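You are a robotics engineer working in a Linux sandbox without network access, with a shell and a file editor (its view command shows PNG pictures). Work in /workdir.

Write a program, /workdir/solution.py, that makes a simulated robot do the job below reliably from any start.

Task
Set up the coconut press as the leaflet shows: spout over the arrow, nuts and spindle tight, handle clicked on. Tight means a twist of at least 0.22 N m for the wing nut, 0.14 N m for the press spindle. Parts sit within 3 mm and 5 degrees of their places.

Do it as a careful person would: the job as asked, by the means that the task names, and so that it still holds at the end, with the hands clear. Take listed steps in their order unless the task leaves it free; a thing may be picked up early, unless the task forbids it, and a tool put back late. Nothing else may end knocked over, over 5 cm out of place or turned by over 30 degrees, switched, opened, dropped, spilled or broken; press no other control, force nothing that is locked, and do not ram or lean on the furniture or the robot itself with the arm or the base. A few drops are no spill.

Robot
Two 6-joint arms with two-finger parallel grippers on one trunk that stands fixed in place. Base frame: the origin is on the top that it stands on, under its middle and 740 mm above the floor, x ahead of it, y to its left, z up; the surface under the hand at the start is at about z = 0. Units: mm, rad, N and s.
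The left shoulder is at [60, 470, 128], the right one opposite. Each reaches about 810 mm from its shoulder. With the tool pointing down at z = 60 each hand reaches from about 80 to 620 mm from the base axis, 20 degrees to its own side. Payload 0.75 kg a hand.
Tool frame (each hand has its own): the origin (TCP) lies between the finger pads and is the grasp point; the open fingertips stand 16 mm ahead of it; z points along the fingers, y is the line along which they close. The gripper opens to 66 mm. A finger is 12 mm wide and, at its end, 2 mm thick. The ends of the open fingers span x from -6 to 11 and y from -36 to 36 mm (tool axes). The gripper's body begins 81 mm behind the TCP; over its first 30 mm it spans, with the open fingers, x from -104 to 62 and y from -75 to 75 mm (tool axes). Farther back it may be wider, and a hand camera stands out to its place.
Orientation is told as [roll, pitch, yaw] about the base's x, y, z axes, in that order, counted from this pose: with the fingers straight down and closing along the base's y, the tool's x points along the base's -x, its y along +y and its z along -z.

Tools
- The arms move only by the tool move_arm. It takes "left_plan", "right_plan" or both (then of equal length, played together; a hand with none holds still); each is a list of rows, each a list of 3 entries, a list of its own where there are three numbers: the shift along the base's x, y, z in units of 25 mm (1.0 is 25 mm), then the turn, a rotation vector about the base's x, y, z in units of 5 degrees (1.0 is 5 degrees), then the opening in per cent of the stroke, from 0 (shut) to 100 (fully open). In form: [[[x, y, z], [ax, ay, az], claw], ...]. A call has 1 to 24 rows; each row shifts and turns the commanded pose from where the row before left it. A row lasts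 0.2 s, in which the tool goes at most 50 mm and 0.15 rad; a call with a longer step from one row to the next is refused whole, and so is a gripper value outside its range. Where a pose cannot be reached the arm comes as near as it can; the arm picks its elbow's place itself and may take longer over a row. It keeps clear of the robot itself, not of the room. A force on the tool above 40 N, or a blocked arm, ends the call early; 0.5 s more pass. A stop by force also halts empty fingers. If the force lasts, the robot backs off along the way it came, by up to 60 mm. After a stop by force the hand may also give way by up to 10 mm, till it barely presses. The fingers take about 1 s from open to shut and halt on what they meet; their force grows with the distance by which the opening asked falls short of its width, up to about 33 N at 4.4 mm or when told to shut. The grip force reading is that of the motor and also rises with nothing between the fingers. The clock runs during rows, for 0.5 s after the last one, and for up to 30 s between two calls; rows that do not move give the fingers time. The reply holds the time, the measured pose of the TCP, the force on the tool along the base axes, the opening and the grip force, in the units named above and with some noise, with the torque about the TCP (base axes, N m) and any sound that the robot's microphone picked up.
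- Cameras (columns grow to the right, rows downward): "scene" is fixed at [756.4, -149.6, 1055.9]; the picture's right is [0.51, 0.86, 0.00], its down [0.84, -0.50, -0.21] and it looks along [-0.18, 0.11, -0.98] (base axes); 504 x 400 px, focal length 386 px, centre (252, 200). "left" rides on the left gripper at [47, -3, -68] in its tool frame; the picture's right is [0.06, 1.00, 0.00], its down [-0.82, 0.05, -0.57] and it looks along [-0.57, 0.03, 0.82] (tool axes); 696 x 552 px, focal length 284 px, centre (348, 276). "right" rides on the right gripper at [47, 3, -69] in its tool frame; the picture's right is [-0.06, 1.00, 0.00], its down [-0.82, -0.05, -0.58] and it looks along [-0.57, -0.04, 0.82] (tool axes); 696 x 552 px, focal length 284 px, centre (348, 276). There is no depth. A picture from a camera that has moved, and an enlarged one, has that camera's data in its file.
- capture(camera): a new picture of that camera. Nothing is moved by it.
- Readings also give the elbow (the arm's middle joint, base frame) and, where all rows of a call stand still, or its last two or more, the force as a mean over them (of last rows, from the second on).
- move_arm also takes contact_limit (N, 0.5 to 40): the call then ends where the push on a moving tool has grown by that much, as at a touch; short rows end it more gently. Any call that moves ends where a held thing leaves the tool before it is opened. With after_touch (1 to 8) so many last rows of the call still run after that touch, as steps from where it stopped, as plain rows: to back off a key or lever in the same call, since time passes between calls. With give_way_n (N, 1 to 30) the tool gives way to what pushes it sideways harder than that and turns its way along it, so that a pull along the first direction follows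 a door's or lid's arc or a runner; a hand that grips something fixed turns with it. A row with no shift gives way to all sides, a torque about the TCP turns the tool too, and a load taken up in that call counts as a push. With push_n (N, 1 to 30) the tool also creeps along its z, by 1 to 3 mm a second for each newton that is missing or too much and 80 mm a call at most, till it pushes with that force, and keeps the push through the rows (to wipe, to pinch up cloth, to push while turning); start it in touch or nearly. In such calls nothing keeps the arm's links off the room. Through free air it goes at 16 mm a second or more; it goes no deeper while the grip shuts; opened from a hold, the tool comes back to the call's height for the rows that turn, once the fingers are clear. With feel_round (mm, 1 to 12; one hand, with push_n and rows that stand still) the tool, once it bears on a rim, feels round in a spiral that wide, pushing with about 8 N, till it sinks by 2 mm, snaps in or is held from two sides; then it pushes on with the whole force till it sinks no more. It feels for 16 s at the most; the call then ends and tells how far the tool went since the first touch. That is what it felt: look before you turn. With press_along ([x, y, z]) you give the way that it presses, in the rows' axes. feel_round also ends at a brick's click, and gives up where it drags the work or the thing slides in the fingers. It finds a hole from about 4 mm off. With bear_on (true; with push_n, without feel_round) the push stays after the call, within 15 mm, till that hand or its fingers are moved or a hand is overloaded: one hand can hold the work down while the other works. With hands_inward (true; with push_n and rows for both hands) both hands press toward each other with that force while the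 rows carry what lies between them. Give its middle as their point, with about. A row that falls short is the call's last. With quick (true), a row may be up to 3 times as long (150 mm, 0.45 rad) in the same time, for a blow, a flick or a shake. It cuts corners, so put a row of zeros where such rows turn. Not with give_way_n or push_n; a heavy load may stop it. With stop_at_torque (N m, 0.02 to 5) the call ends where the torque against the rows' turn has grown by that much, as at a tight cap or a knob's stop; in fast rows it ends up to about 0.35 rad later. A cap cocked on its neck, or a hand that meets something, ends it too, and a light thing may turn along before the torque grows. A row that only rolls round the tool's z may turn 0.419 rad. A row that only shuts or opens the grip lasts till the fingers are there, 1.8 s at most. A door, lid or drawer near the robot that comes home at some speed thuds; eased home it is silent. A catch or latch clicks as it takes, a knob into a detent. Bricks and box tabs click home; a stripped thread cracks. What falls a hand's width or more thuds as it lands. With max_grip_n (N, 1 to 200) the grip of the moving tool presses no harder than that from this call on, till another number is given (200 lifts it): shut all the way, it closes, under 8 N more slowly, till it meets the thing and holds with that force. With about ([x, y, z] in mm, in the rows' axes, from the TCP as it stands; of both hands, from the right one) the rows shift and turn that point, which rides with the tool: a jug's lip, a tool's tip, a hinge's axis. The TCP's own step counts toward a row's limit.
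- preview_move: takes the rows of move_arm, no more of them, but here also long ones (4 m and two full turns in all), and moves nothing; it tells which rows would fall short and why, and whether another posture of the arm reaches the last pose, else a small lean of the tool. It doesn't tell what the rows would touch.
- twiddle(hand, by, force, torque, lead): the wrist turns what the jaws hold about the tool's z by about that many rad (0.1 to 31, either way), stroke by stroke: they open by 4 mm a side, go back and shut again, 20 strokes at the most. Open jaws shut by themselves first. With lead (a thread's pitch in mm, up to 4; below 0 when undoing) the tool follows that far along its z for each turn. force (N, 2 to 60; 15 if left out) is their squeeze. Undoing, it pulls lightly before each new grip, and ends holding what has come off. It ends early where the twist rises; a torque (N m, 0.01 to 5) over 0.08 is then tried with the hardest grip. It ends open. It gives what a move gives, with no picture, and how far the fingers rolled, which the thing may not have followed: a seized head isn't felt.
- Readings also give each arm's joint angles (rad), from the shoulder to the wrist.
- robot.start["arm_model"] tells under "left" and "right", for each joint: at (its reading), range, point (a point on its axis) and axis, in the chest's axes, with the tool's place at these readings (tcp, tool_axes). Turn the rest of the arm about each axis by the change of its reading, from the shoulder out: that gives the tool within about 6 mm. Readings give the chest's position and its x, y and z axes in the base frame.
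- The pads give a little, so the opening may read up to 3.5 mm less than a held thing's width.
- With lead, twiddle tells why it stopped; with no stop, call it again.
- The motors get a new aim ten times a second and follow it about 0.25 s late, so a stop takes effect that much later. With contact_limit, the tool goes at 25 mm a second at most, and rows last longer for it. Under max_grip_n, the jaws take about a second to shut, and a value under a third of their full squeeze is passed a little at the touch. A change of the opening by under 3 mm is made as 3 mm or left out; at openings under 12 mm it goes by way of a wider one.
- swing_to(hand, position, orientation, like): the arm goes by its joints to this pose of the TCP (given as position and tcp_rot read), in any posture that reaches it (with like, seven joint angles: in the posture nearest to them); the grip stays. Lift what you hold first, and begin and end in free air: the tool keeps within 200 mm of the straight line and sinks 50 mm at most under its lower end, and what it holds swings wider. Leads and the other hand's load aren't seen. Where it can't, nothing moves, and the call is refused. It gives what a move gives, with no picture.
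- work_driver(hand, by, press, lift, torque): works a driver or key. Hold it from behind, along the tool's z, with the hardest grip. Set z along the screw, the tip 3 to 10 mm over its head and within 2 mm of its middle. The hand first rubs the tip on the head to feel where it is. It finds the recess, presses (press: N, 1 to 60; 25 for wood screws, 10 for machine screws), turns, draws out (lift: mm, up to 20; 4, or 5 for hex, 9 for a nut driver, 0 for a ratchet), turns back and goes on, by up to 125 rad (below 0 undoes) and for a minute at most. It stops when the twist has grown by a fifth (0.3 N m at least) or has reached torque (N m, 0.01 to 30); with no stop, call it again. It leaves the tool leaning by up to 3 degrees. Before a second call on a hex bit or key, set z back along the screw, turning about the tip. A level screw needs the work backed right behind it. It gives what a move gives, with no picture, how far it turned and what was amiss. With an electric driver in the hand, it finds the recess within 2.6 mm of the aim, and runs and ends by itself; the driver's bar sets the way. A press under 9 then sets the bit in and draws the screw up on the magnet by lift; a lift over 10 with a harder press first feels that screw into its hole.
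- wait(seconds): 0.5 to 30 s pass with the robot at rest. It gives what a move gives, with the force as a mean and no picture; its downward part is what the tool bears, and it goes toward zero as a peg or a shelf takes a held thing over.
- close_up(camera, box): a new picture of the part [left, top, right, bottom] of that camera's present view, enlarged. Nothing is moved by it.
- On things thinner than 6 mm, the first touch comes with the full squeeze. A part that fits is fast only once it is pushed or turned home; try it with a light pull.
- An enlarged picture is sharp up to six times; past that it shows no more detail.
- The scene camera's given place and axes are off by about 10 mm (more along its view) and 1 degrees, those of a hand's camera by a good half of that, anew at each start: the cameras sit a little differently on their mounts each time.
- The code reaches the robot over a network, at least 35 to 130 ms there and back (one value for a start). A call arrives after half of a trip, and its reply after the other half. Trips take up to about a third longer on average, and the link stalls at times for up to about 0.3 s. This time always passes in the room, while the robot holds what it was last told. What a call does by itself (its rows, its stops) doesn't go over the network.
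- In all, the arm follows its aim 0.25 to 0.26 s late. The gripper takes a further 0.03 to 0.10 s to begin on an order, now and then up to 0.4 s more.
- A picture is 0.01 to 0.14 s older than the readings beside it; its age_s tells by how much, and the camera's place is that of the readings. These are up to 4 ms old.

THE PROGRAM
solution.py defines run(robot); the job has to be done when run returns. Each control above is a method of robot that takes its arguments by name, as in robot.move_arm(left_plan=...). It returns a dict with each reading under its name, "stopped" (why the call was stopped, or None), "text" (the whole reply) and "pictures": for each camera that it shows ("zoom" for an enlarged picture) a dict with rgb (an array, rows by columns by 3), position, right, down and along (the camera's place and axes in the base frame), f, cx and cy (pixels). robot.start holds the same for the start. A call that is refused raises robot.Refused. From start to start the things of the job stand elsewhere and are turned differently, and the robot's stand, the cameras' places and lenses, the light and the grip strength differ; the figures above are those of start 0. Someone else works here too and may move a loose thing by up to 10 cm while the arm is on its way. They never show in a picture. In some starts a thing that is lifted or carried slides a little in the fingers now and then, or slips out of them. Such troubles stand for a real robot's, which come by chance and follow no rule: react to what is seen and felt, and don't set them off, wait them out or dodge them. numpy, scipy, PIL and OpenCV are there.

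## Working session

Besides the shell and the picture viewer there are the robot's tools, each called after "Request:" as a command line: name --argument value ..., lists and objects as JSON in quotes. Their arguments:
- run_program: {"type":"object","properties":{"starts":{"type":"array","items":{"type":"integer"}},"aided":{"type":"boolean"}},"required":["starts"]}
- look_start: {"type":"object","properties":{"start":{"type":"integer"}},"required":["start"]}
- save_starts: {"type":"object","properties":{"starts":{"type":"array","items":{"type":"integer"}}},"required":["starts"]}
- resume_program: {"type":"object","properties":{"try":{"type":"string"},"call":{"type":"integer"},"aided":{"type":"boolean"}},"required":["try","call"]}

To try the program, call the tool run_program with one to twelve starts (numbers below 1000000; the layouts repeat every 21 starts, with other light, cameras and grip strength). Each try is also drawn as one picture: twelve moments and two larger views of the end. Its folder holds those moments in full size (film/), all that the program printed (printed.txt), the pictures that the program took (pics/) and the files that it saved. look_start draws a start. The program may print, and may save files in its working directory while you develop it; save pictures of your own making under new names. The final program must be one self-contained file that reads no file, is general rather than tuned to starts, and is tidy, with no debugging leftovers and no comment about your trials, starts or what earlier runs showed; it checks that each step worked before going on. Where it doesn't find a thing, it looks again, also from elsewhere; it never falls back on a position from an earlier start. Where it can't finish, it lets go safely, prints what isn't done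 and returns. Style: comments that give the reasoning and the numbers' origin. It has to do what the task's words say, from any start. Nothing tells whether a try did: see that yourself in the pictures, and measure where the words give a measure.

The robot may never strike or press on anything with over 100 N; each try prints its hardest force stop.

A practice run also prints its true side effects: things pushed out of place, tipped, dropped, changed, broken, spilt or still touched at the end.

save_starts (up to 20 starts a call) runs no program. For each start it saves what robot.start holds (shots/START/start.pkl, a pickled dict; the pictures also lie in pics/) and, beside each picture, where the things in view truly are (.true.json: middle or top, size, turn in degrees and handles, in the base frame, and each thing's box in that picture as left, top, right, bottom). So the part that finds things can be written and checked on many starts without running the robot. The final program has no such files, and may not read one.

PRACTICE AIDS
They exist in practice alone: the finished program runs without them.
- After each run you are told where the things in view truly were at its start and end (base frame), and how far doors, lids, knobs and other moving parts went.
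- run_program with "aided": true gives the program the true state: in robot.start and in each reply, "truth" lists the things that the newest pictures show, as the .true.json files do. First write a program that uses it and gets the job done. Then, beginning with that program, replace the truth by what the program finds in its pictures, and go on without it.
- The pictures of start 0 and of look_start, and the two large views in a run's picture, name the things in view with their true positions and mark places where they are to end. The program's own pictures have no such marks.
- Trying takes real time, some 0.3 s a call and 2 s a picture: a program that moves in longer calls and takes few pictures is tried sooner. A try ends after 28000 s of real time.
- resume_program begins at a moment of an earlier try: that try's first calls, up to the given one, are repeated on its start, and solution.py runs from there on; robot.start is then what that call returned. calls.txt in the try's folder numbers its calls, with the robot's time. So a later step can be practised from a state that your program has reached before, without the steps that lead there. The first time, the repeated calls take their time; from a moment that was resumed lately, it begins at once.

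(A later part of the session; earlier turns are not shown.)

Request:
run_program --starts '[0,2,3,5]' --aided true

```text
start 0: the program ran to its end; ended at 518 s after 271 calls; force stops 0; side effects: none; picture: runs/033_start0/film.png
truly, at the start (base frame, mm): coconut press base middle [500.0, 50.0, 80.0], turned 90.0 degrees; drip pan middle [614.0, -185.0, 23.0], turned 90.0 degrees; pierced basket middle [363.0, -310.0, 40.0], turned 53.0 degrees; grated coconut bundle middle [635.0, -81.0, 28.0], turned 158.0 degrees; pressing plate middle [571.0, -330.0, 28.0], turned -142.0 degrees; cross beam middle [639.0, 299.0, 41.0], turned 84.0 degrees; wing nut middle [553.0, 243.0, 40.0], turned 84.0 degrees; wing nut middle [561.0, 318.0, 40.0], turned 84.0 degrees; press spindle middle [489.0, 396.0, 49.0], turned 84.0 degrees; red press handle middle [457.0, 289.0, 37.0], turned 84.0 degrees; coconut press leaflet middle [186.0, 49.0, 133.0], turned 89.0 degrees; press parts rack middle [542.0, 330.0, 15.0], turned 84.0 degrees; press parts board middle [544.0, -240.0, 5.0], turned 90.0 degrees
truly, at the end (base frame, mm): coconut press base middle [359.0, 26.0, 80.0], turned 85.0 degrees; drip pan middle [375.0, 26.0, 31.0], turned 87.0 degrees; pierced basket middle [359.0, 27.0, 57.0], turned 7.0 degrees; grated coconut bundle middle [358.0, 25.0, 50.0], turned 178.0 degrees; pressing plate middle [571.0, -330.0, 28.0], turned -142.0 degrees; cross beam middle [639.0, 299.0, 41.0], turned 84.0 degrees; wing nut middle [553.0, 243.0, 40.0], turned 84.0 degrees; wing nut middle [561.0, 318.0, 40.0], turned 84.0 degrees; press spindle middle [489.0, 396.0, 49.0], turned 84.0 degrees; red press handle middle [457.0, 289.0, 37.0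], turned 84.0 degrees; press parts rack middle [542.0, 330.0, 15.0], turned 84.0 degrees; press parts board middle [544.0, -240.0, 5.0], turned 90.0 degrees
 0.5 yaw 0.0 off 2.9 h -0.7 xy [-0.6 -3. ] f [-5.4 -5.   0.6]
   [221] right sees bundle 0.76 n142 moved [-0.2  0.5 -0. ] [ 0.5 -0.3 -3.9] err [-4.7 -0.1 -1.7] yaw 0.0 tilt 0.5/0
[221] take bundle left lean 20/0 at [505.5   2.   -1.2]
   [227] left sees bundle 0.62 n172 moved [-0.7 -0.1 -0. ] [-1.7 -3.3 -2.3] err [-3.9 -2.9 -3.1] yaw 0.0 tilt 0.6/0
   gap 56.2 6.2
   [240] left sees base 0.67 n56 moved [ 0.1 -0.2  0.2] [ 1.4  0.8 -1.3] err [-5.  -2.5 -0. ] yaw -0.5 tilt 0.0/0
   [240] l tilt 0.6 yaw 0.0 off 0.3 h 151.4 xy [-0.2 -0.4] f [ 3.4 -4.4  0. ]
   [243] l tilt 0.2 yaw 0.0 off 0.3 h 77.6 xy [-0.3  0. ] f [ 1.2 -2.5  1.1]
   [246] l tilt 0.3 yaw 0.0 off 1.3 h 41.6 xy [0.  1.5] f [0.5 0.  0.5]
   [250] l tilt 0.4 yaw 0.0 off 0.6 h 37.6 xy [-0.4  0.1] f [ 1.7 -2.7 -0.9]
   [253] left sees bundle 0.59 n74 moved [-2.1 -0.6 -0. ] [-0.4 -2.  -2.1] err [-4.2 -3.1 -2.7] yaw 0.0 tilt 0.7/0
   [253] SEATED bundle tilt 0.7 yaw 0.0 off 1.3 h -2.2 xy [-1.3 -0.2] TRUE rel [-1. -1. 50.] yaw 93.0 tilt 0
   [258] left sees bundle 0.58 n182 moved [ 0.5  2.  -0. ] [-2.   1.1 -2. ] err [-4.7 -2.5 -4.4] yaw 0.0 tilt 1.1/0
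   [258] left sees base 0.52 n177 moved [-0.2 -0.   0.2] [ 0.  -0.9 -1.2] err [-5.2 -2.4 -0. ] yaw -0.5 tilt 0.0/0
   [258] SEATED bundle tilt 1.4 yaw 0.0 off 1.6 h -2.7 xy [-1.5  1.6] TRUE rel [-1. -1. 50.] yaw 93.0 tilt 0
Mishap: the bundle does not sit right.
[258] recover
Mishap: the bundle is out of reach.
[265] recover
Mishap: the bundle is out of reach.
[267] recover
Mishap: the bundle is out of reach.
[269] recover
Mishap: the bundle is out of reach.
Traceback (most recent call last):
  File "solution.py", line 1964, in run
    try: script(job)
         ~~~~~~^^^^^
  File "solution.py", line 1955, in standard
    job.persist(job.mount,thing,seat); job.done=k+1; dump(job,f"{k+1}{thing.name.split()[-1]}")
    ~~~~~~~~~~~^^^^^^^^^^^^^^^^^^^^^^
  File "solution.py", line 1824, in persist
    raise last
  File "solution.py", line 1820, in persist
    return step(*arguments)
  File "solution.py", line 1785, in mount
    arm = self.bring(thing, seat)
  File "solution.py", line 1563, in bring
    place, (arm, grasp) = (seat, plan) if plan else plan_stopover(self, thing, seat)
                                                    ~~~~~~~~~~~~~^^^^^^^^^^^^^^^^^^^
  File "solution.py", line 1241, in plan_stopover
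    raise Trouble(f'the {thing.name} is out of reach')
<run_path>.Trouble: the bundle is out of reach
== fail done at call 271, sim 518s real 873s

start 2: the program ran to its end; ended at 444 s after 233 calls; force stops 0; side effects: none; picture: runs/033_start2/film.png
truly, at the start (base frame, mm): coconut press base middle [511.0, 13.0, 80.0], turned 89.0 degrees; drip pan middle [574.0, -207.0, 23.0], turned -103.0 degrees; pierced basket middle [416.0, -317.0, 45.0], turned 13.0 degrees; grated coconut bundle middle [552.0, -352.0, 38.0], turned 175.0 degrees; pressing plate middle [639.0, -368.0, 28.0], turned -70.0 degrees; cross beam middle [630.0, 260.0, 41.0], turned 87.0 degrees; wing nut middle [548.0, 199.0, 40.0], turned 87.0 degrees; wing nut middle [551.0, 274.0, 40.0], turned 87.0 degrees; press spindle middle [474.0, 347.0, 49.0], turned 87.0 degrees; red press handle middle [449.0, 238.0, 37.0], turned 87.0 degrees; coconut press leaflet middle [172.0, 21.0, 133.0], turned 91.0 degrees; press parts rack middle [531.0, 285.0, 15.0], turned 87.0 degrees
truly, at the end (base frame, mm): coconut press base middle [339.0, 23.0, 80.0], turned 90.0 degrees; drip pan middle [353.0, 23.0, 31.0], turned 90.0 degrees; pierced basket middle [339.0, 22.0, 57.0], turned 58.0 degrees; grated coconut bundle middle [337.0, 22.0, 50.0], turned -141.0 degrees; pressing plate middle [639.0, -368.0, 28.0], turned -70.0 degrees; cross beam middle [630.0, 260.0, 41.0], turned 87.0 degrees; wing nut middle [548.0, 199.0, 40.0], turned 87.0 degrees; wing nut middle [551.0, 274.0, 40.0], turned 87.0 degrees; press spindle middle [474.0, 347.0, 49.0], turned 87.0 degrees; red press handle middle [449.0, 238.0, 37.0], turned 87.0 degrees; press parts rack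 middle [531.0, 285.0, 15.0], turned 87.0 degrees; press parts board middle [530.0, -285.0, 5.0], turned 90.0 degrees
.0 tilt 3.4/4
   [165] r tilt 3.4 yaw 0.0 off 3.1 h 149.2 xy [ 3.5 -3. ] f [4.4 7.9 1.5]
   [169] r tilt 0.1 yaw 0.0 off 1.4 h 10.0 xy [-0.4 -1.3] f [-0.7 -0.4  0.8]
   [177] r tilt 0.3 yaw 0.0 off 1.6 h 0.5 xy [-1.6 -0.1] f [-1.1 -2.6  4.8]
   [181] SEATED basket tilt 0.2 yaw 0.0 off 1.4 h -0.5 xy [-1.5  0. ] TRUE rel [ 0. -1. 57.] yaw -32.0 tilt 0
== 2basket done at call 181, sim 335s real 563s
[181] take bundle right lean 20/0 at [ 556.1 -354.4   10. ]
   [186] right sees bundle 0.70 n177 moved [0.1 0.6 0. ] [-0.   0.8 -1.4] err [ 4.5 -1.7 -1.1] yaw 0.0 tilt 0.3/0
   gap 55.5 5.1
   [198] r tilt 0.9 yaw 0.0 off 3.3 h 142.5 xy [0.5 3.4] f [-3.9 -5.9 -4. ]
   [200] r tilt 0.4 yaw 0.0 off 1.0 h 76.9 xy [ 0.9 -0.7] f [ 1.8  3.2 -0.2]
   [209] r tilt 0.1 yaw 0.0 off 1.5 h 40.7 xy [ 1.4 -0.7] f [-0.2 -0.2 -0.7]
   [212] r tilt 0.7 yaw 0.0 off 0.3 h 35.8 xy [-0.6  0.1] f [ 2.2  3.6 -2.4]
   [215] right sees bundle 0.57 n61 moved [ 1.6 -1.3  0. ] [-0.9  1.6 -2.7] err [ 5.5  0.7 -3.2] yaw 0.0 tilt 1.0/0
   [215] SEATED bundle tilt 1.0 yaw 0.0 off 2.1 h -2.3 xy [-0.2  2. ] TRUE rel [-2. -1. 50.] yaw -231.0 tilt 0
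   [220] right sees bundle 0.61 n179 moved [0.4 2.8 0. ] [-2.   0.  -2.8] err [ 5.   0.3 -3.3] yaw 0.0 tilt 2.2/0
   [220] SEATED bundle tilt 2.4 yaw 0.0 off 2.3 h -2.5 xy [-1.8  3. ] TRUE rel [-2. -1. 50.] yaw -231.0 tilt 0
Mishap: the bundle does not sit right.
[220] recover
Mishap: the bundle is out of reach.
[227] recover
Mishap: the bundle is out of reach.
[229] recover
Mishap: the bundle is out of reach.
[231] recover
Mishap: the bundle is out of reach.
Traceback (most recent call last):
  File "solution.py", line 1964, in run
    try: script(job)
         ~~~~~~^^^^^
  File "solution.py", line 1955, in standard
    job.persist(job.mount,thing,seat); job.done=k+1; dump(job,f"{k+1}{thing.name.split()[-1]}")
    ~~~~~~~~~~~^^^^^^^^^^^^^^^^^^^^^^
  File "solution.py", line 1824, in persist
    raise last
  File "solution.py", line 1820, in persist
    return step(*arguments)
  File "solution.py", line 1785, in mount
    arm = self.bring(thing, seat)
  File "solution.py", line 1563, in bring
    place, (arm, grasp) = (seat, plan) if plan else plan_stopover(self, thing, seat)
                                                    ~~~~~~~~~~~~~^^^^^^^^^^^^^^^^^^^
  File "solution.py", line 1241, in plan_stopover
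    raise Trouble(f'the {thing.name} is out of reach')
<run_path>.Trouble: the bundle is out of reach
== fail done at call 233, sim 444s real 755s

start 3: the program ran to its end; ended at 1292 s after 752 calls; force stops 0; side effects: none; picture: runs/033_start3/film.png
truly, at the start (base frame, mm): coconut press base middle [524.0, -23.0, 80.0], turned 100.0 degrees; drip pan middle [593.0, -272.0, 23.0], turned -27.0 degrees; pierced basket middle [394.0, -362.0, 45.0], turned 81.0 degrees; grated coconut bundle middle [412.0, -460.0, 38.0], turned 73.0 degrees; pressing plate middle [546.0, -423.0, 28.0], turned 4.0 degrees; cross beam middle [647.0, 223.0, 41.0], turned 92.0 degrees; wing nut middle [570.0, 155.0, 40.0], turned 92.0 degrees; wing nut middle [567.0, 230.0, 40.0], turned 92.0 degrees; press spindle middle [485.0, 297.0, 49.0], turned 92.0 degrees; red press handle middle [469.0, 186.0, 37.0], turned 92.0 degrees; coconut press leaflet middle [210.0, -19.0, 133.0], turned 88.0 degrees; press parts board middle [530.0, -335.0, 5.0], turned 90.0 degrees; press parts rack middle [547.0, 239.0, 15.0], turned 92.0 degrees
truly, at the end (base frame, mm): coconut press base middle [377.0, -22.0, 80.0], turned 86.0 degrees; drip pan middle [392.0, -22.0, 31.0], turned 86.0 degrees; pierced basket middle [377.0, -23.0, 57.0], turned 140.0 degrees; grated coconut bundle middle [375.0, -23.0, 50.0], turned 156.0 degrees; pressing plate middle [376.0, -23.0, 95.0], turned 62.0 degrees; cross beam middle [377.0, -22.0, 145.0], turned 87.0 degrees; wing nut middle [382.0, 50.0, 162.0], turned 31.0 degrees; wing nut middle [372.0, -93.0, 162.0], turned 16.0 degrees; press spindle middle [377.0, -22.0, 158.0], turned 102.0 degrees; red press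 handle middle [377.0, -22.0, 196.0], turned 103.0 degrees; press parts board middle [530.0, -335.0, 5.0], turned 90.0 degrees; press parts rack middle [547.0, 239.0, 15.0], turned 92.0 degrees
  [659] stroke False q5 0.78 lean 2 drag 0.09 gap 31.1 f [3.8 6.9 4.5]
   [665] stroke False q5 0.78 lean 2 drag 0.14 gap 31.1 f [-0.8 -0.4  0.2]
   [676] stroke False q5 0.78 lean 3 drag 0.11 gap 31.0 f [-3.1 -4.8 -0.5]
   [678] SEATED spindle tilt 0.5 yaw 0.0 off 0.5 h 2.3 xy [ 0.9 -0.1] TRUE rel [  0.   0. 161.] yaw 7.0 tilt 0
   [681] stroke False q5 0.78 lean 2 drag 0.13 gap 31.1 f [4.  7.2 7.3]
   [686] stroke False q5 0.78 lean 3 drag 0.05 gap 31.1 f [ 5.5 10.2  2.3]
   [691] stroke False q5 0.77 lean 3 drag 0.11 gap 31.0 f [-1.9 -0.9  0.6]
   [695] STOPPED stopped in row 6 (right hand): the torque grew by the amount asked; the commanded pose is now the measured one
      creep 0.345 twist 0.17 gap 31.0
      creep 0.394 twist 0.22 gap 31.0
      creep 0.443 twist 0.25 gap 31.1
      creep 0.495 twist 0.29 gap 31.1
      creep 0.543 twist 0.32 gap 31.1
      creep 0.597 twist 0.27 gap 31.1
      creep 0.640 twist 0.34 gap 31.1
   [704] stroke True q5 0.64 lean 3 drag 0.11 gap 31.1 f [4.1 6.  5.3]
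   [706] right sees base 0.46 n85 NO moved [ 0.1 -0.   0. ] [ 0.1  0.2 -0.1] err [-2.9  0.  -0. ] yaw -0.3 tilt 0.0/0
   [706] SEATED spindle tilt 0.4 yaw 0.0 off 0.4 h -0.7 xy [ 0.6 -0.4] TRUE rel [  0.   0. 158.] yaw 16.0 tilt 0
== 8spindle done at call 708, sim 1217s real 2416s
[708] take handle left lean 30/0 at [467.4 185.   29. ]
   gap 22.8 33.4
   [725] left sees spindle 0.51 n23 moved [-0.  0.  0.] [ 0.1  0.4 -0.5] err [-3.2 -0.6 -0.2] yaw 0.3 tilt 0.5/0
   [725] l tilt 0.6 yaw 0.3 off 2.6 h 27.7 xy [ 2.6 -0.4] f [ 0.5 -1.4  2.5]
   [730] left sees spindle 0.52 n20 moved [-0.  0. -0.] [ 0.2  0.  -0.1] err [-3.2 -0.7 -0.2] yaw 0.3 tilt 0.5/0
   [730] l tilt 0.4 yaw 0.1 off 1.0 h 21.4 xy [-1.   0.3] f [-0.7 -0.1 -1.3]
   [734] left sees spindle 0.55 n28 moved [-0.1  0.   0. ] [-0.1  0.5  0.2] err [-3.2 -0.6 -0.2] yaw 0.3 tilt 0.5/0
   [734] l tilt 0.4 yaw 0.2 off 0.4 h 1.3 xy [-0.1 -0.4] f [ 4.  -5.4  2.4]
   [738] SEATED handle tilt 0.4 yaw 0.1 off 0.9 h 1.1 xy [-0.2 -0.8] TRUE rel [  0.   0. 197.] yaw 17.0 tilt 0
   [744] right sees handle 0.73 n96 moved [-0.9 -0.3 -0. ] [ 1.6 -0.8 -0.6] err [-2.9 -0.5 -0.4] yaw -0.6 tilt 0.2/0
   [744] right sees spindle 0.51 n29 moved [-0.  0. -0.] [-0.1 -0.4 -0.2] err [-3.2 -0.5 -0.3] yaw 0.3 tilt 0.6/0
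   [744] SEATED handle tilt 0.8 yaw 0.1 off 0.1 h 0.8 xy [0.2 0.1] TRUE rel [  0.   0. 197.] yaw 17.0 tilt 0
   [748] heard: snap
   [749] pressed 20 {}
== 9handle done at call 750, sim 1286s real 2542s
ALL DONE

start 5: the program ran to its end; ended at 497 s after 237 calls; force stops 0; side effects: none; picture: runs/033_start5/film.png
truly, at the start (base frame, mm): coconut press base middle [536.0, 78.0, 80.0], turned 95.0 degrees; drip pan middle [633.0, -144.0, 23.0], turned -174.0 degrees; pierced basket middle [407.0, -336.0, 45.0], turned -143.0 degrees; grated coconut bundle middle [445.0, -175.0, 38.0], turned 90.0 degrees; pressing plate middle [554.0, -341.0, 28.0], turned -13.0 degrees; cross beam middle [653.0, 341.0, 41.0], turned 97.0 degrees; wing nut middle [581.0, 267.0, 40.0], turned 97.0 degrees; wing nut middle [573.0, 342.0, 40.0], turned 97.0 degrees; press spindle middle [485.0, 402.0, 49.0], turned 97.0 degrees; red press handle middle [478.0, 290.0, 37.0], turned 97.0 degrees; coconut press leaflet middle [188.0, 51.0, 133.0], turned 87.0 degrees; press parts board middle [530.0, -235.0, 5.0], turned 90.0 degrees
truly, at the end (base frame, mm): coconut press base middle [358.0, 37.0, 80.0], turned 85.0 degrees; drip pan middle [374.0, 36.0, 31.0], turned 85.0 degrees; pierced basket middle [360.0, 37.0, 57.0], turned -40.0 degrees; grated coconut bundle middle [357.0, 35.0, 50.0], turned 133.0 degrees; pressing plate middle [554.0, -341.0, 28.0], turned -13.0 degrees; cross beam middle [653.0, 341.0, 41.0], turned 97.0 degrees; wing nut middle [581.0, 267.0, 40.0], turned 97.0 degrees; wing nut middle [573.0, 342.0, 40.0], turned 97.0 degrees; press spindle middle [485.0, 402.0, 49.0], turned 97.0 degrees; red press handle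 middle [478.0, 290.0, 37.0], turned 97.0 degrees; press parts rack middle [552.0, 349.0, 15.0], turned 97.0 degrees; press parts board middle [530.0, -235.0, 5.0], turned 90.0 degrees
w 0.0 off 1.5 h 12.8 xy [-0.4  1.4] f [ 1.1  0.9 -0.2]
   [184] r tilt 0.2 yaw 0.0 off 2.2 h 0.4 xy [-0.4  2.1] f [ 2.1  1.2 10.4]
   [188] SEATED basket tilt 0.2 yaw 0.0 off 2.3 h 0.1 xy [-0.8  2.2] TRUE rel [ 2.  1. 57.] yaw -125.0 tilt 0
== 2basket done at call 188, sim 382s real 642s
[188] take bundle right lean 20/0 at [ 447.5 -180.4   10. ]
   [193] right sees bundle 0.68 n179 moved [0.2 0.1 0. ] [ 0.6 -0.8 -1.7] err [ 3.1 -6.2 -1.4] yaw 0.0 tilt 0.1/0
   gap 56.2 6.6
   [201] r tilt 0.8 yaw 0.0 off 2.7 h 142.0 xy [ 0.8 -2.8] f [-3.8 -8.  -4.1]
   [204] r tilt 0.1 yaw 0.0 off 1.0 h 77.0 xy [-0.4  0.8] f [ 1.5  2.6 -0.3]
   [213] r tilt 0.3 yaw 0.0 off 1.0 h 43.6 xy [ 0.2 -1.1] f [1.  0.4 0.5]
   [215] r tilt 1.0 yaw 0.0 off 0.4 h 38.5 xy [ 0.6 -0.1] f [-0.5 -1.6 -0.5]
   [218] right sees bundle 0.63 n61 moved [-5.5  5.4 -0. ] [-3.2 -5.5 -4.4] err [ 4.3 -4.3 -5.7] yaw 0.0 tilt 6.8/0
   [218] SEATED bundle tilt 6.8 yaw 0.0 off 2.3 h -4.7 xy [4.3 2.6] TRUE rel [-1. -2. 50.] yaw 48.0 tilt 0
   [223] right sees bundle 0.58 n174 moved [-0.4 -4.2  0. ] [ 0.5  0.5 -5.8] err [ 3.2 -5.7 -9.5] yaw 0.0 tilt 6.1/0
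   [223] right sees base 0.57 n178 moved [-0.   0.4 -0. ] [-2.3  0.8  3.2] err [ 1.6 -5.1 -0. ] yaw -0.2 tilt 0.0/0
   [223] SEATED bundle tilt 6.1 yaw 0.0 off 4.0 h -10.6 xy [4.8 3.1] TRUE rel [-1. -2. 50.] yaw 48.0 tilt 0
Mishap: the bundle does not sit right.
[223] recover
Mishap: the bundle is out of reach.
[231] recover
Mishap: the bundle is out of reach.
[233] recover
Mishap: the bundle is out of reach.
[235] recover
Mishap: the bundle is out of reach.
Traceback (most recent call last):
  File "solution.py", line 1964, in run
    try: script(job)
         ~~~~~~^^^^^
  File "solution.py", line 1955, in standard
    job.persist(job.mount,thing,seat); job.done=k+1; dump(job,f"{k+1}{thing.name.split()[-1]}")
    ~~~~~~~~~~~^^^^^^^^^^^^^^^^^^^^^^
  File "solution.py", line 1824, in persist
    raise last
  File "solution.py", line 1820, in persist
    return step(*arguments)
  File "solution.py", line 1785, in mount
    arm = self.bring(thing, seat)
  File "solution.py", line 1563, in bring
    place, (arm, grasp) = (seat, plan) if plan else plan_stopover(self, thing, seat)
                                                    ~~~~~~~~~~~~~^^^^^^^^^^^^^^^^^^^
  File "solution.py", line 1241, in plan_stopover
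    raise Trouble(f'the {thing.name} is out of reach')
<run_path>.Trouble: the bundle is out of reach
== fail done at call 237, sim 497s real 843s
```

View /workdir/runs/033_start3/film.png

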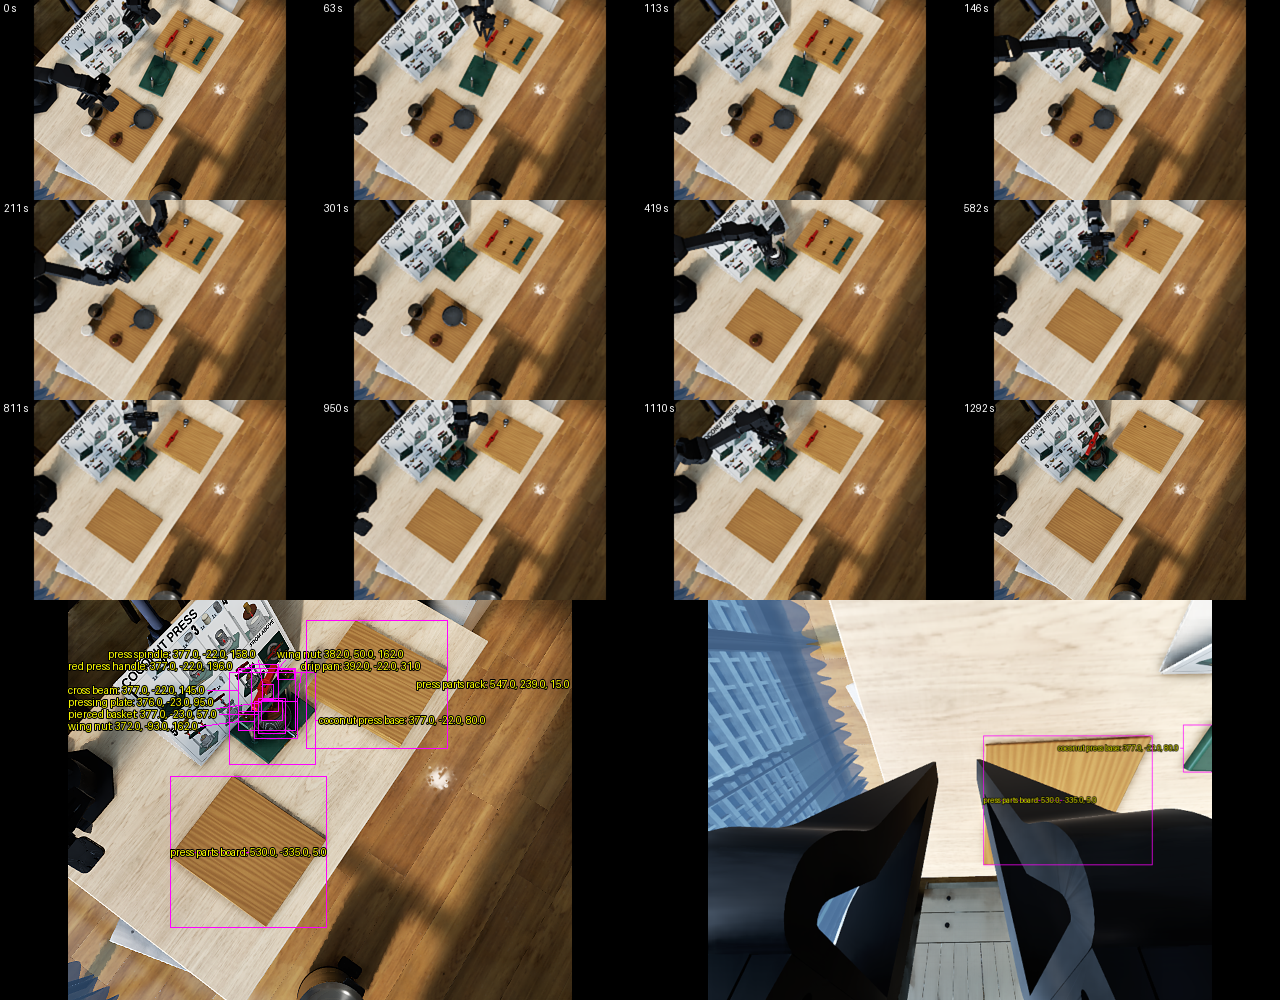

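```bash
cd /workdir; cut -c1-170 runs/033_start3/printed.txt | head -230
```

```text
   [12] left sees base 0.73 n307 moved [-0.4  1.   0.4] [-3.5 -7.7  2.8] err [-6.1 -0.2  0. ] yaw -1.3 tilt 0.0/0
   [17] left sees base 0.76 n294 moved [-0.  -1.1  0.7] [ 4.7 -4.7 -4.8] err [-5.8 -4.1  0. ] yaw -0.8 tilt 0.0/0
   [29] right sees base 0.74 n317 moved [-1.4  2.9  1.7] [ -4.2  -9.  -12.5] err [-3.6 -1.4  0. ] yaw -0.6 tilt 0.0/0
   [34] right sees base 0.76 n302 moved [-0.1  0.2 -0.2] [-2.1  0.2 -2.7] err [-3.4 -1.3 -0. ] yaw -0.6 tilt 0.0/0
[39] fetch_base
   [57] STOPPED stopped in row 2 (right hand): the held thing left the tool; the commanded pose is now the measured one
Mishap: the arms were stopped in row 2 (right hand): the held thing left the tool; the commanded pose is now the measured one.
[57] recover
[69] fetch_base
[69] find base
   found [474.5 -20.9  -0. ]  err [-3.5  0.1 -0. ] yaw -0.0 tilt 0.0/0
   base at [373.7 -21.9   0. ]  err [-3.3  0.1  0. ] yaw -0.1 tilt 0.0/0
arrow 3.141592653589793
== 0prep done at call 109, sim 236s real 357s
[109] take pan right lean -10/-5 at [ 596.6 -260.6   10. ]
   [122] right sees pan 0.57 n143 moved [ 4.   1.9 -5.5] [ 0.4  2.3 -3.5] err [-4.3 -2.1  1.7] yaw 0.9 tilt 4.0/4
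   gap 2.2 33.3
Mishap: the pan cannot be brought to its place in this grip.
[122] recover
   [126] right sees pan 0.83 n155 moved [ 0.6 -1.6 -0.9] [ 0.6  0.2 -1.4] err [-3.8 -1.8  0. ] yaw -0.5 tilt 3.9/4
   [126] r tilt 3.9 yaw -111.3 off 325.4 h 25.0 xy [-222.1 -237.2] f [-1.3  0.8 -4.5]
   to free place [ 540. -280.   10.]
   [132] r tilt 0.2 yaw 0.1 off 1.0 h 25.7 xy [ 0.1 -1. ] f [1.3 0.6 0.2]
   [135] r tilt 0.4 yaw -0.6 off 0.8 h 4.5 xy [0.4 0.7] f [ 3.4  1.2 -1.8]
   [138] r tilt 0.3 yaw -0.1 off 1.6 h 0.1 xy [-1.   1.2] f [-4.2 -2.   1.5]
[144] take pan right lean 10/0 at [ 539.6 -280.9   10.1]
   [149] right sees pan 0.71 n338 moved [ 0.3 -0.1 -0.2] [-0.1 -2.   0.1] err [-4.  -2.1  0.2] yaw -0.4 tilt 0.1/0
   [156] right sees pan 0.70 n162 moved [-0.5 -0.5  2.7] [ 4.4  1.8 -0.3] err [-3.7 -2.2  0.5] yaw -1.8 tilt 0.2/1
   gap 0.9 33.2
   [160] right sees base 0.82 n158 moved [ 0.1 -0.1 -0. ] [ 1.4 -0.3 -1. ] err [-3.3 -0.1  0. ] yaw -0.2 tilt 0.0/0
   [160] r tilt 0.4 yaw 0.7 off 1.4 h 152.6 xy [-0.3 -1.3] f [ 3.5  7.  -0.3]
   [163] r tilt 0.3 yaw 0.3 off 0.2 h 9.9 xy [0.1 0.2] f [ 2.   2.7 -1. ]
   [169] r tilt 1.0 yaw 0.1 off 1.5 h 1.1 xy [ 1.1 -1.3] f [-0.5 -0.8  5.5]
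   [173] right sees pan 0.76 n289 moved [1.1 0.9 0.5] [-2.   1.5 -1.4] err [-2.6  0.   0.3] yaw 0.3 tilt 0.1/0
   [173] SEATED pan tilt 0.1 yaw 0.5 off 1.3 h -0.1 xy [ 0.9 -0.9] TRUE rel [15.  0. 31.] yaw 0.0 tilt 0
== 1pan done at call 173, sim 343s real 554s
[173] take basket right lean 10/0 at [ 389.1 -363.4   10. ]
   [185] right sees basket 0.88 n160 moved [-0.7 -0.4  0. ] [1.8 1.2 0.2] err [-5.  -1.2 -0.3] yaw 0.0 tilt 0.8/1
   gap 2.2 32.4
   [189] r tilt 0.3 yaw 0.0 off 2.2 h 147.0 xy [-2.1  1.2] f [4.4 7.  1.4]
   [192] r tilt 0.3 yaw 0.0 off 1.1 h 10.5 xy [ 0.9 -0.9] f [-1.8 -2.4 -1.6]
   [196] r tilt 0.1 yaw 0.0 off 1.3 h 0.6 xy [0.1 1.4] f [1.4 0.6 5.7]
   [200] right sees basket 0.75 n205 moved [0.5 0.  0. ] [-0.4  1.6  0. ] err [-3.1 -1.3 -0.2] yaw 0.0 tilt 0.1/0
   [200] SEATED basket tilt 0.2 yaw 0.0 off 1.2 h 0.3 xy [0.8 0.9] TRUE rel [ 1.  0. 57.] yaw 54.0 tilt 0
== 2basket done at call 200, sim 386s real 640s
[200] take bundle right lean 20/0 at [ 412.  -460.2    6.3]
   [205] right sees bundle 0.67 n180 moved [ 1.2 -4.2  0. ] [-3.4 -1.8  1.6] err [-3.4 -1.9 -2.6] yaw 0.0 tilt 0.4/0
   gap 56.0 6.3
   [216] right sees bundle 0.71 n121 moved [-0.  1.  0.] [-0.5 -0.1 -3.1] err [-2.3  0.2 -0.9] yaw 0.0 tilt 0.7/1
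   [216] r tilt 0.7 yaw 0.0 off 3.1 h 146.1 xy [-0.7  2.9] f [3.5 6.4 1. ]
   [219] r tilt 0.2 yaw 0.0 off 0.6 h 77.5 xy [0.5 0.5] f [1.5 1.7 0.8]
   [222] r tilt 0.1 yaw 0.0 off 0.7 h 37.5 xy [ 0.7 -0.1] f [ 0.9 -0.6  0.5]
   [229] r tilt 0.4 yaw 0.0 off 1.5 h 34.6 xy [ 1.5 -0.3] f [0.7 1.5 0.2]
   [233] r tilt 0.2 yaw 0.0 off 0.5 h 34.5 xy [ 0.2 -0.5] f [ 1.6  1.8 -0.1]
   [236] right sees bundle 0.67 n57 moved [-0.9 -0.8 -0. ] [-1.6  1.1 -1.3] err [-2.1  0.7 -2.2] yaw 0.0 tilt 2.0/0
   [236] SEATED bundle tilt 2.0 yaw 0.0 off 1.0 h -1.5 xy [-0.5 -0.5] TRUE rel [-2. -1. 50.] yaw 70.0 tilt 0
== 3bundle done at call 236, sim 438s real 734s
[236] take plate right lean 10/0 at [ 542.4 -425.6   10. ]
   [241] right sees plate 0.80 n287 moved [-0.2  0.1  0. ] [ 0.5  1.2 -1.9] err [-3.2 -1.4 -0.9] yaw 0.0 tilt 0.2/0
   gap 20.9 32.6
   [251] r tilt 1.4 yaw 0.0 off 3.1 h 95.0 xy [2.  2.5] f [-1.  -0.7 -3. ]
   [254] r tilt 0.3 yaw 0.0 off 1.1 h 21.4 xy [0.1 1.1] f [2.4 3.6 0.3]
   [259] r tilt 1.8 yaw 0.0 off 0.2 h -0.1 xy [0.6 0.3] f [3.  6.3 1.2]
   [263] SEATED plate tilt 0.5 yaw 0.0 off 0.4 h -1.2 xy [0.3 0.4] TRUE rel [-1. -1. 95.] yaw -24.0 tilt 0
== 4plate done at call 263, sim 478s real 810s
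[263] take beam left lean 40/4 at [645.5 221.1  29. ]
   gap 29.7 32.9
   [282] left sees base 0.00 n0 NO moved [0. 0. 0.] [0. 0. 0.] err [-3.2 -0.2  0. ] yaw -0.2 tilt 0.0/0
   [282] l tilt 0.3 yaw -0.1 off 2.6 h 42.9 xy [-0.3  2.6] f [ 4.9 -5.6 -3.4]
   [289] left sees base 0.00 n0 NO moved [0. 0. 0.] [0. 0. 0.] err [-3.2 -0.2  0. ] yaw -0.2 tilt 0.0/0
   [289] l tilt 0.4 yaw -0.1 off 0.1 h 32.4 xy [-0.   0.1] f [-1.2  2.3 -3.7]
   [290] r tilt 0.3 yaw -0.1 off 0.4 h 33.0 xy [0.3 0.3] f [-1.2  2.3 -3.7]
   [293] pressed 6 {'feel_round': 3}
   [294] left sees base 0.54 n20 moved [ 0.  -0.1 -0.1] [-0.3 -0.4  0. ] err [-3.1 -0.1  0. ] yaw -0.2 tilt 0.0/0
   [294] l tilt 0.4 yaw 0.8 off 0.8 h -0.5 xy [0.8 0.3] f [ 1.9  0.4 -0.3]
   [295] r tilt 0.3 yaw 0.8 off 0.4 h 0.0 xy [0.5 0.1] f [ 1.9  0.4 -0.3]
   [298] SEATED beam tilt 0.1 yaw 0.8 off 0.5 h 0.0 xy [0.5 0.1] TRUE rel [  0.   0. 145.] yaw 1.0 tilt 0
== 5beam done at call 298, sim 549s real 965s
[298] take wing nut left lean 30/0 at [565.  228.3  29. ]
   [314] left sees wing nut 0.84 n198 moved [-0.1  0.4 -0.7] [-1.7 -1.2  0.5] err [-1.1 -0.9 -0.4] yaw 0.2 tilt 0.5/0
   gap 36.9 32.7
   [319] left sees base 0.50 n13 NO moved [-0.  0. -0.] [-0.3 -0.6 -0.3] err [-3.  -0.3  0. ] yaw -0.2 tilt 0.0/0
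   [319] l tilt 1.0 yaw 0.0 off 4.5 h 25.9 xy [0.3 4.6] f [ 4.3 -8.5  2.5]
   [323] l tilt 0.1 yaw 0.0 off 0.8 h 15.2 xy [ 0.4 -0.8] f [ 2.2 -4.   1.3]
   [331] pressed 4 {'feel_round': 3}
   [332] left sees base 0.00 n2 NO moved [0. 0. 0.] [0. 0. 0.] err [-3.  -0.1  0. ] yaw -0.2 tilt 0.0/0
   [332] l tilt 1.0 yaw 0.0 off 1.3 h 6.8 xy [1.3 0.7] f [-0.4 -1.   2.3]
   [335] left sees base 0.00 n0 NO moved [0. 0. 0.] [0. 0. 0.] err [-3.  -0.1  0. ] yaw -0.3 tilt 0.0/0
   [335] SEATED wing nut tilt 0.6 yaw 0.0 off 0.8 h 7.0 xy [0.9 0.4] TRUE rel [ -5. -71. 170.] yaw -60.0 tilt 0
   [342] SEATED wing nut tilt 0.2 yaw 0.0 off 0.2 h 7.6 xy [0.1 0.2] TRUE rel [ -5. -71. 170.] yaw -60.0 tilt 0
   [347] stroke False q5 1.56 lean 1 drag 0.06 gap 36.9 f [3.1 4.2 6.7]
   [349] SEATED wing nut tilt 0.3 yaw 0.0 off 0.3 h 7.3 xy [0.1 0.3] TRUE rel [ -5. -71. 169.] yaw -216.0 tilt 0
   [353] stroke False q5 1.57 lean 1 drag 0.07 gap 36.9 f [ 1.7  1.4 -0.5]
   [359] stroke False q5 1.56 lean 1 drag 0.09 gap 36.9 f [-1.  -1.8 -2.9]
   [363] stroke False q5 1.56 lean 1 drag 0.06 gap 36.9 f [ 0.9  0.9 -2.4]
   [365] SEATED wing nut tilt 0.2 yaw 0.0 off 0.3 h 5.5 xy [0.1 0.3] TRUE rel [ -5. -71. 167.] yaw -37.0 tilt 0
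   [367] stroke False q5 1.56 lean 1 drag 0.04 gap 36.9 f [ 1.2  3.3 -0.6]
   [370] stroke False q5 1.56 lean 1 drag 0.11 gap 36.9 f [ 1.1  1.2 -1.4]
   [373] stroke False q5 1.56 lean 1 drag 0.07 gap 36.9 f [-0.6 -1.2 -2.6]
   [378] stroke False q5 1.56 lean 1 drag 0.04 gap 36.9 f [-0.4 -0.6 -0.1]
   [380] SEATED wing nut tilt 0.3 yaw 0.0 off 0.4 h 3.0 xy [0.1 0.3] TRUE rel [ -5. -71. 165.] yaw -38.0 tilt 0
   [382] stroke False q5 1.56 lean 1 drag 0.05 gap 36.9 f [1.1 0.5 0.3]
   [385] stroke False q5 1.56 lean 1 drag 0.06 gap 36.9 f [1.  1.  0.1]
   [388] stroke False q5 1.56 lean 1 drag 0.10 gap 36.9 f [ 0.8  0.5 -0.6]
   [391] stroke False q5 1.56 lean 1 drag 0.06 gap 36.9 f [-0.5  0.3 -1.6]
   [393] SEATED wing nut tilt 0.5 yaw 0.0 off 0.3 h 0.5 xy [-0.   0.2] TRUE rel [ -5. -71. 162.] yaw -35.0 tilt 0
   [396] STOPPED stopped in row 3 (right hand): the torque grew by the amount asked; the commanded pose is now the measured one
      creep -1.033 twist 0.32 gap 36.9
      creep -0.991 twist 0.42 gap 36.9
   [400] stroke True q5 -0.99 lean 1 drag 0.06 gap 36.9 f [-2.4 -0.8 -4.2]
   [402] SEATED wing nut tilt 0.4 yaw 0.0 off 0.2 h 0.2 xy [-0.   0.2] TRUE rel [ -5. -71. 162.] yaw -70.0 tilt 0
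== 6nut done at call 404, sim 758s real 1416s
[404] take wing nut left lean 20/0 at [567.6 153.7  29. ]
   gap 36.9 33.5
   [424] l tilt 0.3 yaw 0.0 off 1.6 h 23.6 xy [-1.3 -1. ] f [0.  0.3 1.1]
   [428] l tilt 0.2 yaw 0.0 off 0.6 h 15.3 xy [0.7 0.1] f [ 1.7 -3.2  1.9]
   [435] pressed 4 {'feel_round': 3}
   [436] l tilt 0.2 yaw 0.0 off 0.2 h 7.4 xy [0.2 0.1] f [ 1.5 -0.8 -1.3]
   [439] left sees wing nut 0.84 n207 moved [-0.6 -0.1  0.3] [-0.5 -2.5  0.4] err [-2.7 -0.4 -0.6] yaw -0.1 tilt 0.0/0
   [439] SEATED wing nut tilt 0.0 yaw 0.0 off 0.1 h 7.4 xy [0.1 0. ] TRUE rel [  5.  72. 170.] yaw -46.0 tilt 0
   [443] SEATED wing nut tilt 0.2 yaw 0.0 off 0.1 h 7.5 xy [ 0. -0.] TRUE rel [  5.  72. 170.] yaw -46.0 tilt 0
   [449] stroke False q5 1.56 lean 0 drag 0.08 gap 36.9 f [ 1.2 -1.7  0.1]
   [451] SEATED wing nut tilt 0.4 yaw 0.0 off 0.1 h 7.1 xy [-0.1  0. ] TRUE rel [  5.  72. 169.] yaw -137.0 tilt 0
   [454] stroke False q5 1.56 lean 0 drag 0.05 gap 36.9 f [ 0.1 -0.5  0. ]
   [457] stroke False q5 1.56 lean 1 drag 0.08 gap 36.9 f [ 1.9 -1.9  2.6]
   [460] stroke False q5 1.56 lean 1 drag 0.08 gap 36.9 f [-2.4  1.7 -0.4]
   [462] SEATED wing nut tilt 0.4 yaw 0.0 off 0.1 h 5.2 xy [-0.1  0. ] TRUE rel [  5.  72. 167.] yaw 45.0 tilt 0
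   [467] stroke False q5 1.56 lean 1 drag 0.04 gap 36.9 f [-0.1  1.1  0.4]
   [477] stroke False q5 1.55 lean 1 drag 0.12 gap 36.9 f [ 3.1 -4.2  0.1]
   [483] stroke False q5 1.56 lean 1 drag 0.06 gap 36.9 f [ 3.4 -4.4  1.2]
   [487] stroke False q5 1.55 lean 1 drag 0.11 gap 36.9 f [ 2.9 -2.5 -0.5]
   [489] SEATED wing nut tilt 0.5 yaw 0.0 off 0.1 h 2.6 xy [-0.1  0. ] TRUE rel [  5.  72. 165.] yaw 44.0 tilt 0
   [495] stroke False q5 1.56 lean 1 drag 0.06 gap 36.9 f [0.  0.8 0.2]
   [498] stroke False q5 1.56 lean 1 drag 0.10 gap 36.9 f [ 0.9 -3.2  0.7]
   [502] stroke False q5 1.56 lean 1 drag 0.13 gap 36.9 f [-1.2  1.6 -0.1]
   [506] stroke False q5 1.56 lean 1 drag 0.09 gap 36.9 f [-0.3 -0.2  0. ]
   [508] SEATED wing nut tilt 0.8 yaw 0.0 off 0.1 h 0.1 xy [-0.2  0.1] TRUE rel [  5.  72. 162.] yaw 43.0 tilt 0
   [510] STOPPED stopped in row 9 (left hand): the torque grew by the amount asked; the commanded pose is now the measured one
      creep 0.164 twist 0.44 gap 36.9
   [513] stroke True q5 0.17 lean 1 drag 0.09 gap 36.9 f [-1.6  1.9  0. ]
   [515] SEATED wing nut tilt 0.4 yaw 0.0 off 0.0 h -0.0 xy [0.1 0.1] TRUE rel [  5.  72. 162.] yaw -56.0 tilt 0
== 7nut done at call 517, sim 960s real 1884s
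[517] take spindle left lean 30/0 at [483.8 295.6   5. ]
   gap 31.0 32.6
   [535] l tilt 0.5 yaw 0.0 off 1.1 h 52.4 xy [ 0.8 -1.1] f [ 4.3 -6.4  0.4]
   [539] l tilt 0.4 yaw 0.0 off 1.0 h 48.2 xy [-0.4 -1. ] f [-0.5  0.  -1.9]
   [548] l tilt 0.4 yaw 0.0 off 0.2 h 11.1 xy [-0.2 -0.3] f [ 3.2 -5.1  0.5]
   [552] left sees spindle 0.73 n156 moved [ 0.2  0.1 -3.1] [-2.2  0.2  0. ] err [-2.5  0.1  0.1] yaw 0.8 tilt 0.3/0
   [552] SEATED spindle tilt 0.3 yaw 0.0 off 0.4 h 11.4 xy [-0.6 -0.1] TRUE rel [  0.   0. 170.] yaw 27.0 tilt 0
   [559] SEATED spindle tilt 0.3 yaw 0.0 off 0.1 h 11.3 xy [0.3 0.2] TRUE rel [  0.   0. 170.] yaw 27.0 tilt 0
   [568] stroke False q5 0.77 lean 3 drag 0.10 gap 31.1 f [-1.4 -1.  -0.2]
   [570] SEATED spindle tilt 0.5 yaw 0.0 off 0.1 h 10.2 xy [0.5 0.2] TRUE rel [  0.   0. 169.] yaw -73.0 tilt 0
   [579] stroke False q5 0.77 lean 4 drag 0.11 gap 31.2 f [-0.8 -0.6 -2.1]
   [586] stroke False q5 0.78 lean 4 drag 0.12 gap 31.1 f [-4.3 -6.2  0.3]
   [589] stroke False q5 0.78 lean 4 drag 0.05 gap 31.1 f [-3.4 -5.7 -1.8]
   [591] SEATED spindle tilt 0.5 yaw 0.0 off 0.3 h 8.1 xy [ 0.7 -0.1] TRUE rel [  0.   0. 167.] yaw 12.0 tilt 0
   [596] STOPPED stopped in row 7 (right hand): the torque grew by the amount asked; the commanded pose is now the measured one
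      creep 0.795 twist 0.15 gap 31.1
      creep 0.845 twist 0.13 gap 31.1
      creep 0.897 twist 0.11 gap 31.2
      creep 0.948 twist 0.11 gap 31.2
      creep 0.997 twist 0.11 gap 31.2
      creep 1.045 twist 0.10 gap 31.2
      creep 1.099 twist 0.11 gap 31.2
      creep 1.150 twist 0.15 gap 31.2
   [605] stroke False q5 1.15 lean 4 drag 0.05 gap 31.2 f [-0.1 -1.  -0.5]
   [616] stroke False q5 0.78 lean 2 drag 0.08 gap 31.1 f [3.4 5.8 0.6]
   [626] stroke False q5 0.78 lean 3 drag 0.13 gap 31.1 f [-0.2  0.  -2.2]
   [637] stroke False q5 0.78 lean 3 drag 0.08 gap 31.1 f [2.4 2.  1.4]
   [639] SEATED spindle tilt 0.6 yaw 0.0 off 0.4 h 5.0 xy [ 0.8 -0.3] TRUE rel [  0.   0. 164.] yaw 13.0 tilt 0
   [648] stroke False q5 0.78 lean 3 drag 0.13 gap 31.1 f [ 0.   2.3 -0.5]
   [659] stroke False q5 0.78 lean 2 drag 0.09 gap 31.1 f [3.8 6.9 4.5]
   [665] stroke False q5 0.78 lean 2 drag 0.14 gap 31.1 f [-0.8 -0.4  0.2]
   [676] stroke False q5 0.78 lean 3 drag 0.11 gap 31.0 f [-3.1 -4.8 -0.5]
   [678] SEATED spindle tilt 0.5 yaw 0.0 off 0.5 h 2.3 xy [ 0.9 -0.1] TRUE rel [  0.   0. 161.] yaw 7.0 tilt 0
   [681] stroke False q5 0.78 lean 2 drag 0.13 gap 31.1 f [4.  7.2 7.3]
   [686] stroke False q5 0.78 lean 3 drag 0.05 gap 31.1 f [ 5.5 10.2  2.3]
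   [691] stroke False q5 0.77 lean 3 drag 0.11 gap 31.0 f [-1.9 -0.9  0.6]
   [695] STOPPED stopped in row 6 (right hand): the torque grew by the amount asked; the commanded pose is now the measured one
      creep 0.345 twist 0.17 gap 31.0
      creep 0.394 twist 0.22 gap 31.0
      creep 0.443 twist 0.25 gap 31.1
      creep 0.495 twist 0.29 gap 31.1
      creep 0.543 twist 0.32 gap 31.1
      creep 0.597 twist 0.27 gap 31.1
      creep 0.640 twist 0.34 gap 31.1
   [704] stroke True q5 0.64 lean 3 drag 0.11 gap 31.1 f [4.1 6.  5.3]
   [706] right sees base 0.46 n85 NO moved [ 0.1 -0.   0. ] [ 0.1  0.2 -0.1] err [-2.9  0.  -0. ] yaw -0.3 tilt 0.0/0
   [706] SEATED spindle tilt 0.4 yaw 0.0 off 0.4 h -0.7 xy [ 0.6 -0.4] TRUE rel [  0.   0. 158.] yaw 16.0 tilt 0
== 8spindle done at call 708, sim 1217s real 2416s
[708] take handle left lean 30/0 at [467.4 185.   29. ]
   gap 22.8 33.4
   [725] left sees spindle 0.51 n23 moved [-0.  0.  0.] [ 0.1  0.4 -0.5] err [-3.2 -0.6 -0.2] yaw 0.3 tilt 0.5/0
   [725] l tilt 0.6 yaw 0.3 off 2.6 h 27.7 xy [ 2.6 -0.4] f [ 0.5 -1.4  2.5]
   [730] left sees spindle 0.52 n20 moved [-0.  0. -0.] [ 0.2  0.  -0.1] err [-3.2 -0.7 -0.2] yaw 0.3 tilt 0.5/0
   [730] l tilt 0.4 yaw 0.1 off 1.0 h 21.4 xy [-1.   0.3] f [-0.7 -0.1 -1.3]
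   [734] left sees spindle 0.55 n28 moved [-0.1  0.   0. ] [-0.1  0.5  0.2] err [-3.2 -0.6 -0.2] yaw 0.3 tilt 0.5/0
   [734] l tilt 0.4 yaw 0.2 off 0.4 h 1.3 xy [-0.1 -0.4] f [ 4.  -5.4  2.4]
   [738] SEATED handle tilt 0.4 yaw 0.1 off 0.9 h 1.1 xy [-0.2 -0.8] TRUE rel [  0.   0. 197.] yaw 17.0 tilt 0
   [744] right sees handle 0.73 n96 moved [-0.9 -0.3 -0. ] [ 1.6 -0.8 -0.6] err [-2.9 -0.5 -0.4] yaw -0.6 tilt 0.2/0
   [744] right sees spindle 0.51 n29 moved [-0.  0. -0.] [-0.1 -0.4 -0.2] err [-3.2 -0.5 -0.3] yaw 0.3 tilt 0.6/0
   [744] SEATED handle tilt 0.8 yaw 0.1 off 0.1 h 0.8 xy [0.2 0.1] TRUE rel [  0.   0. 197.] yaw 17.0 tilt 0
   [748] heard: snap
   [749] pressed 20 {}
== 9handle done at call 750, sim 1286s real 2542s
ALL DONE
```

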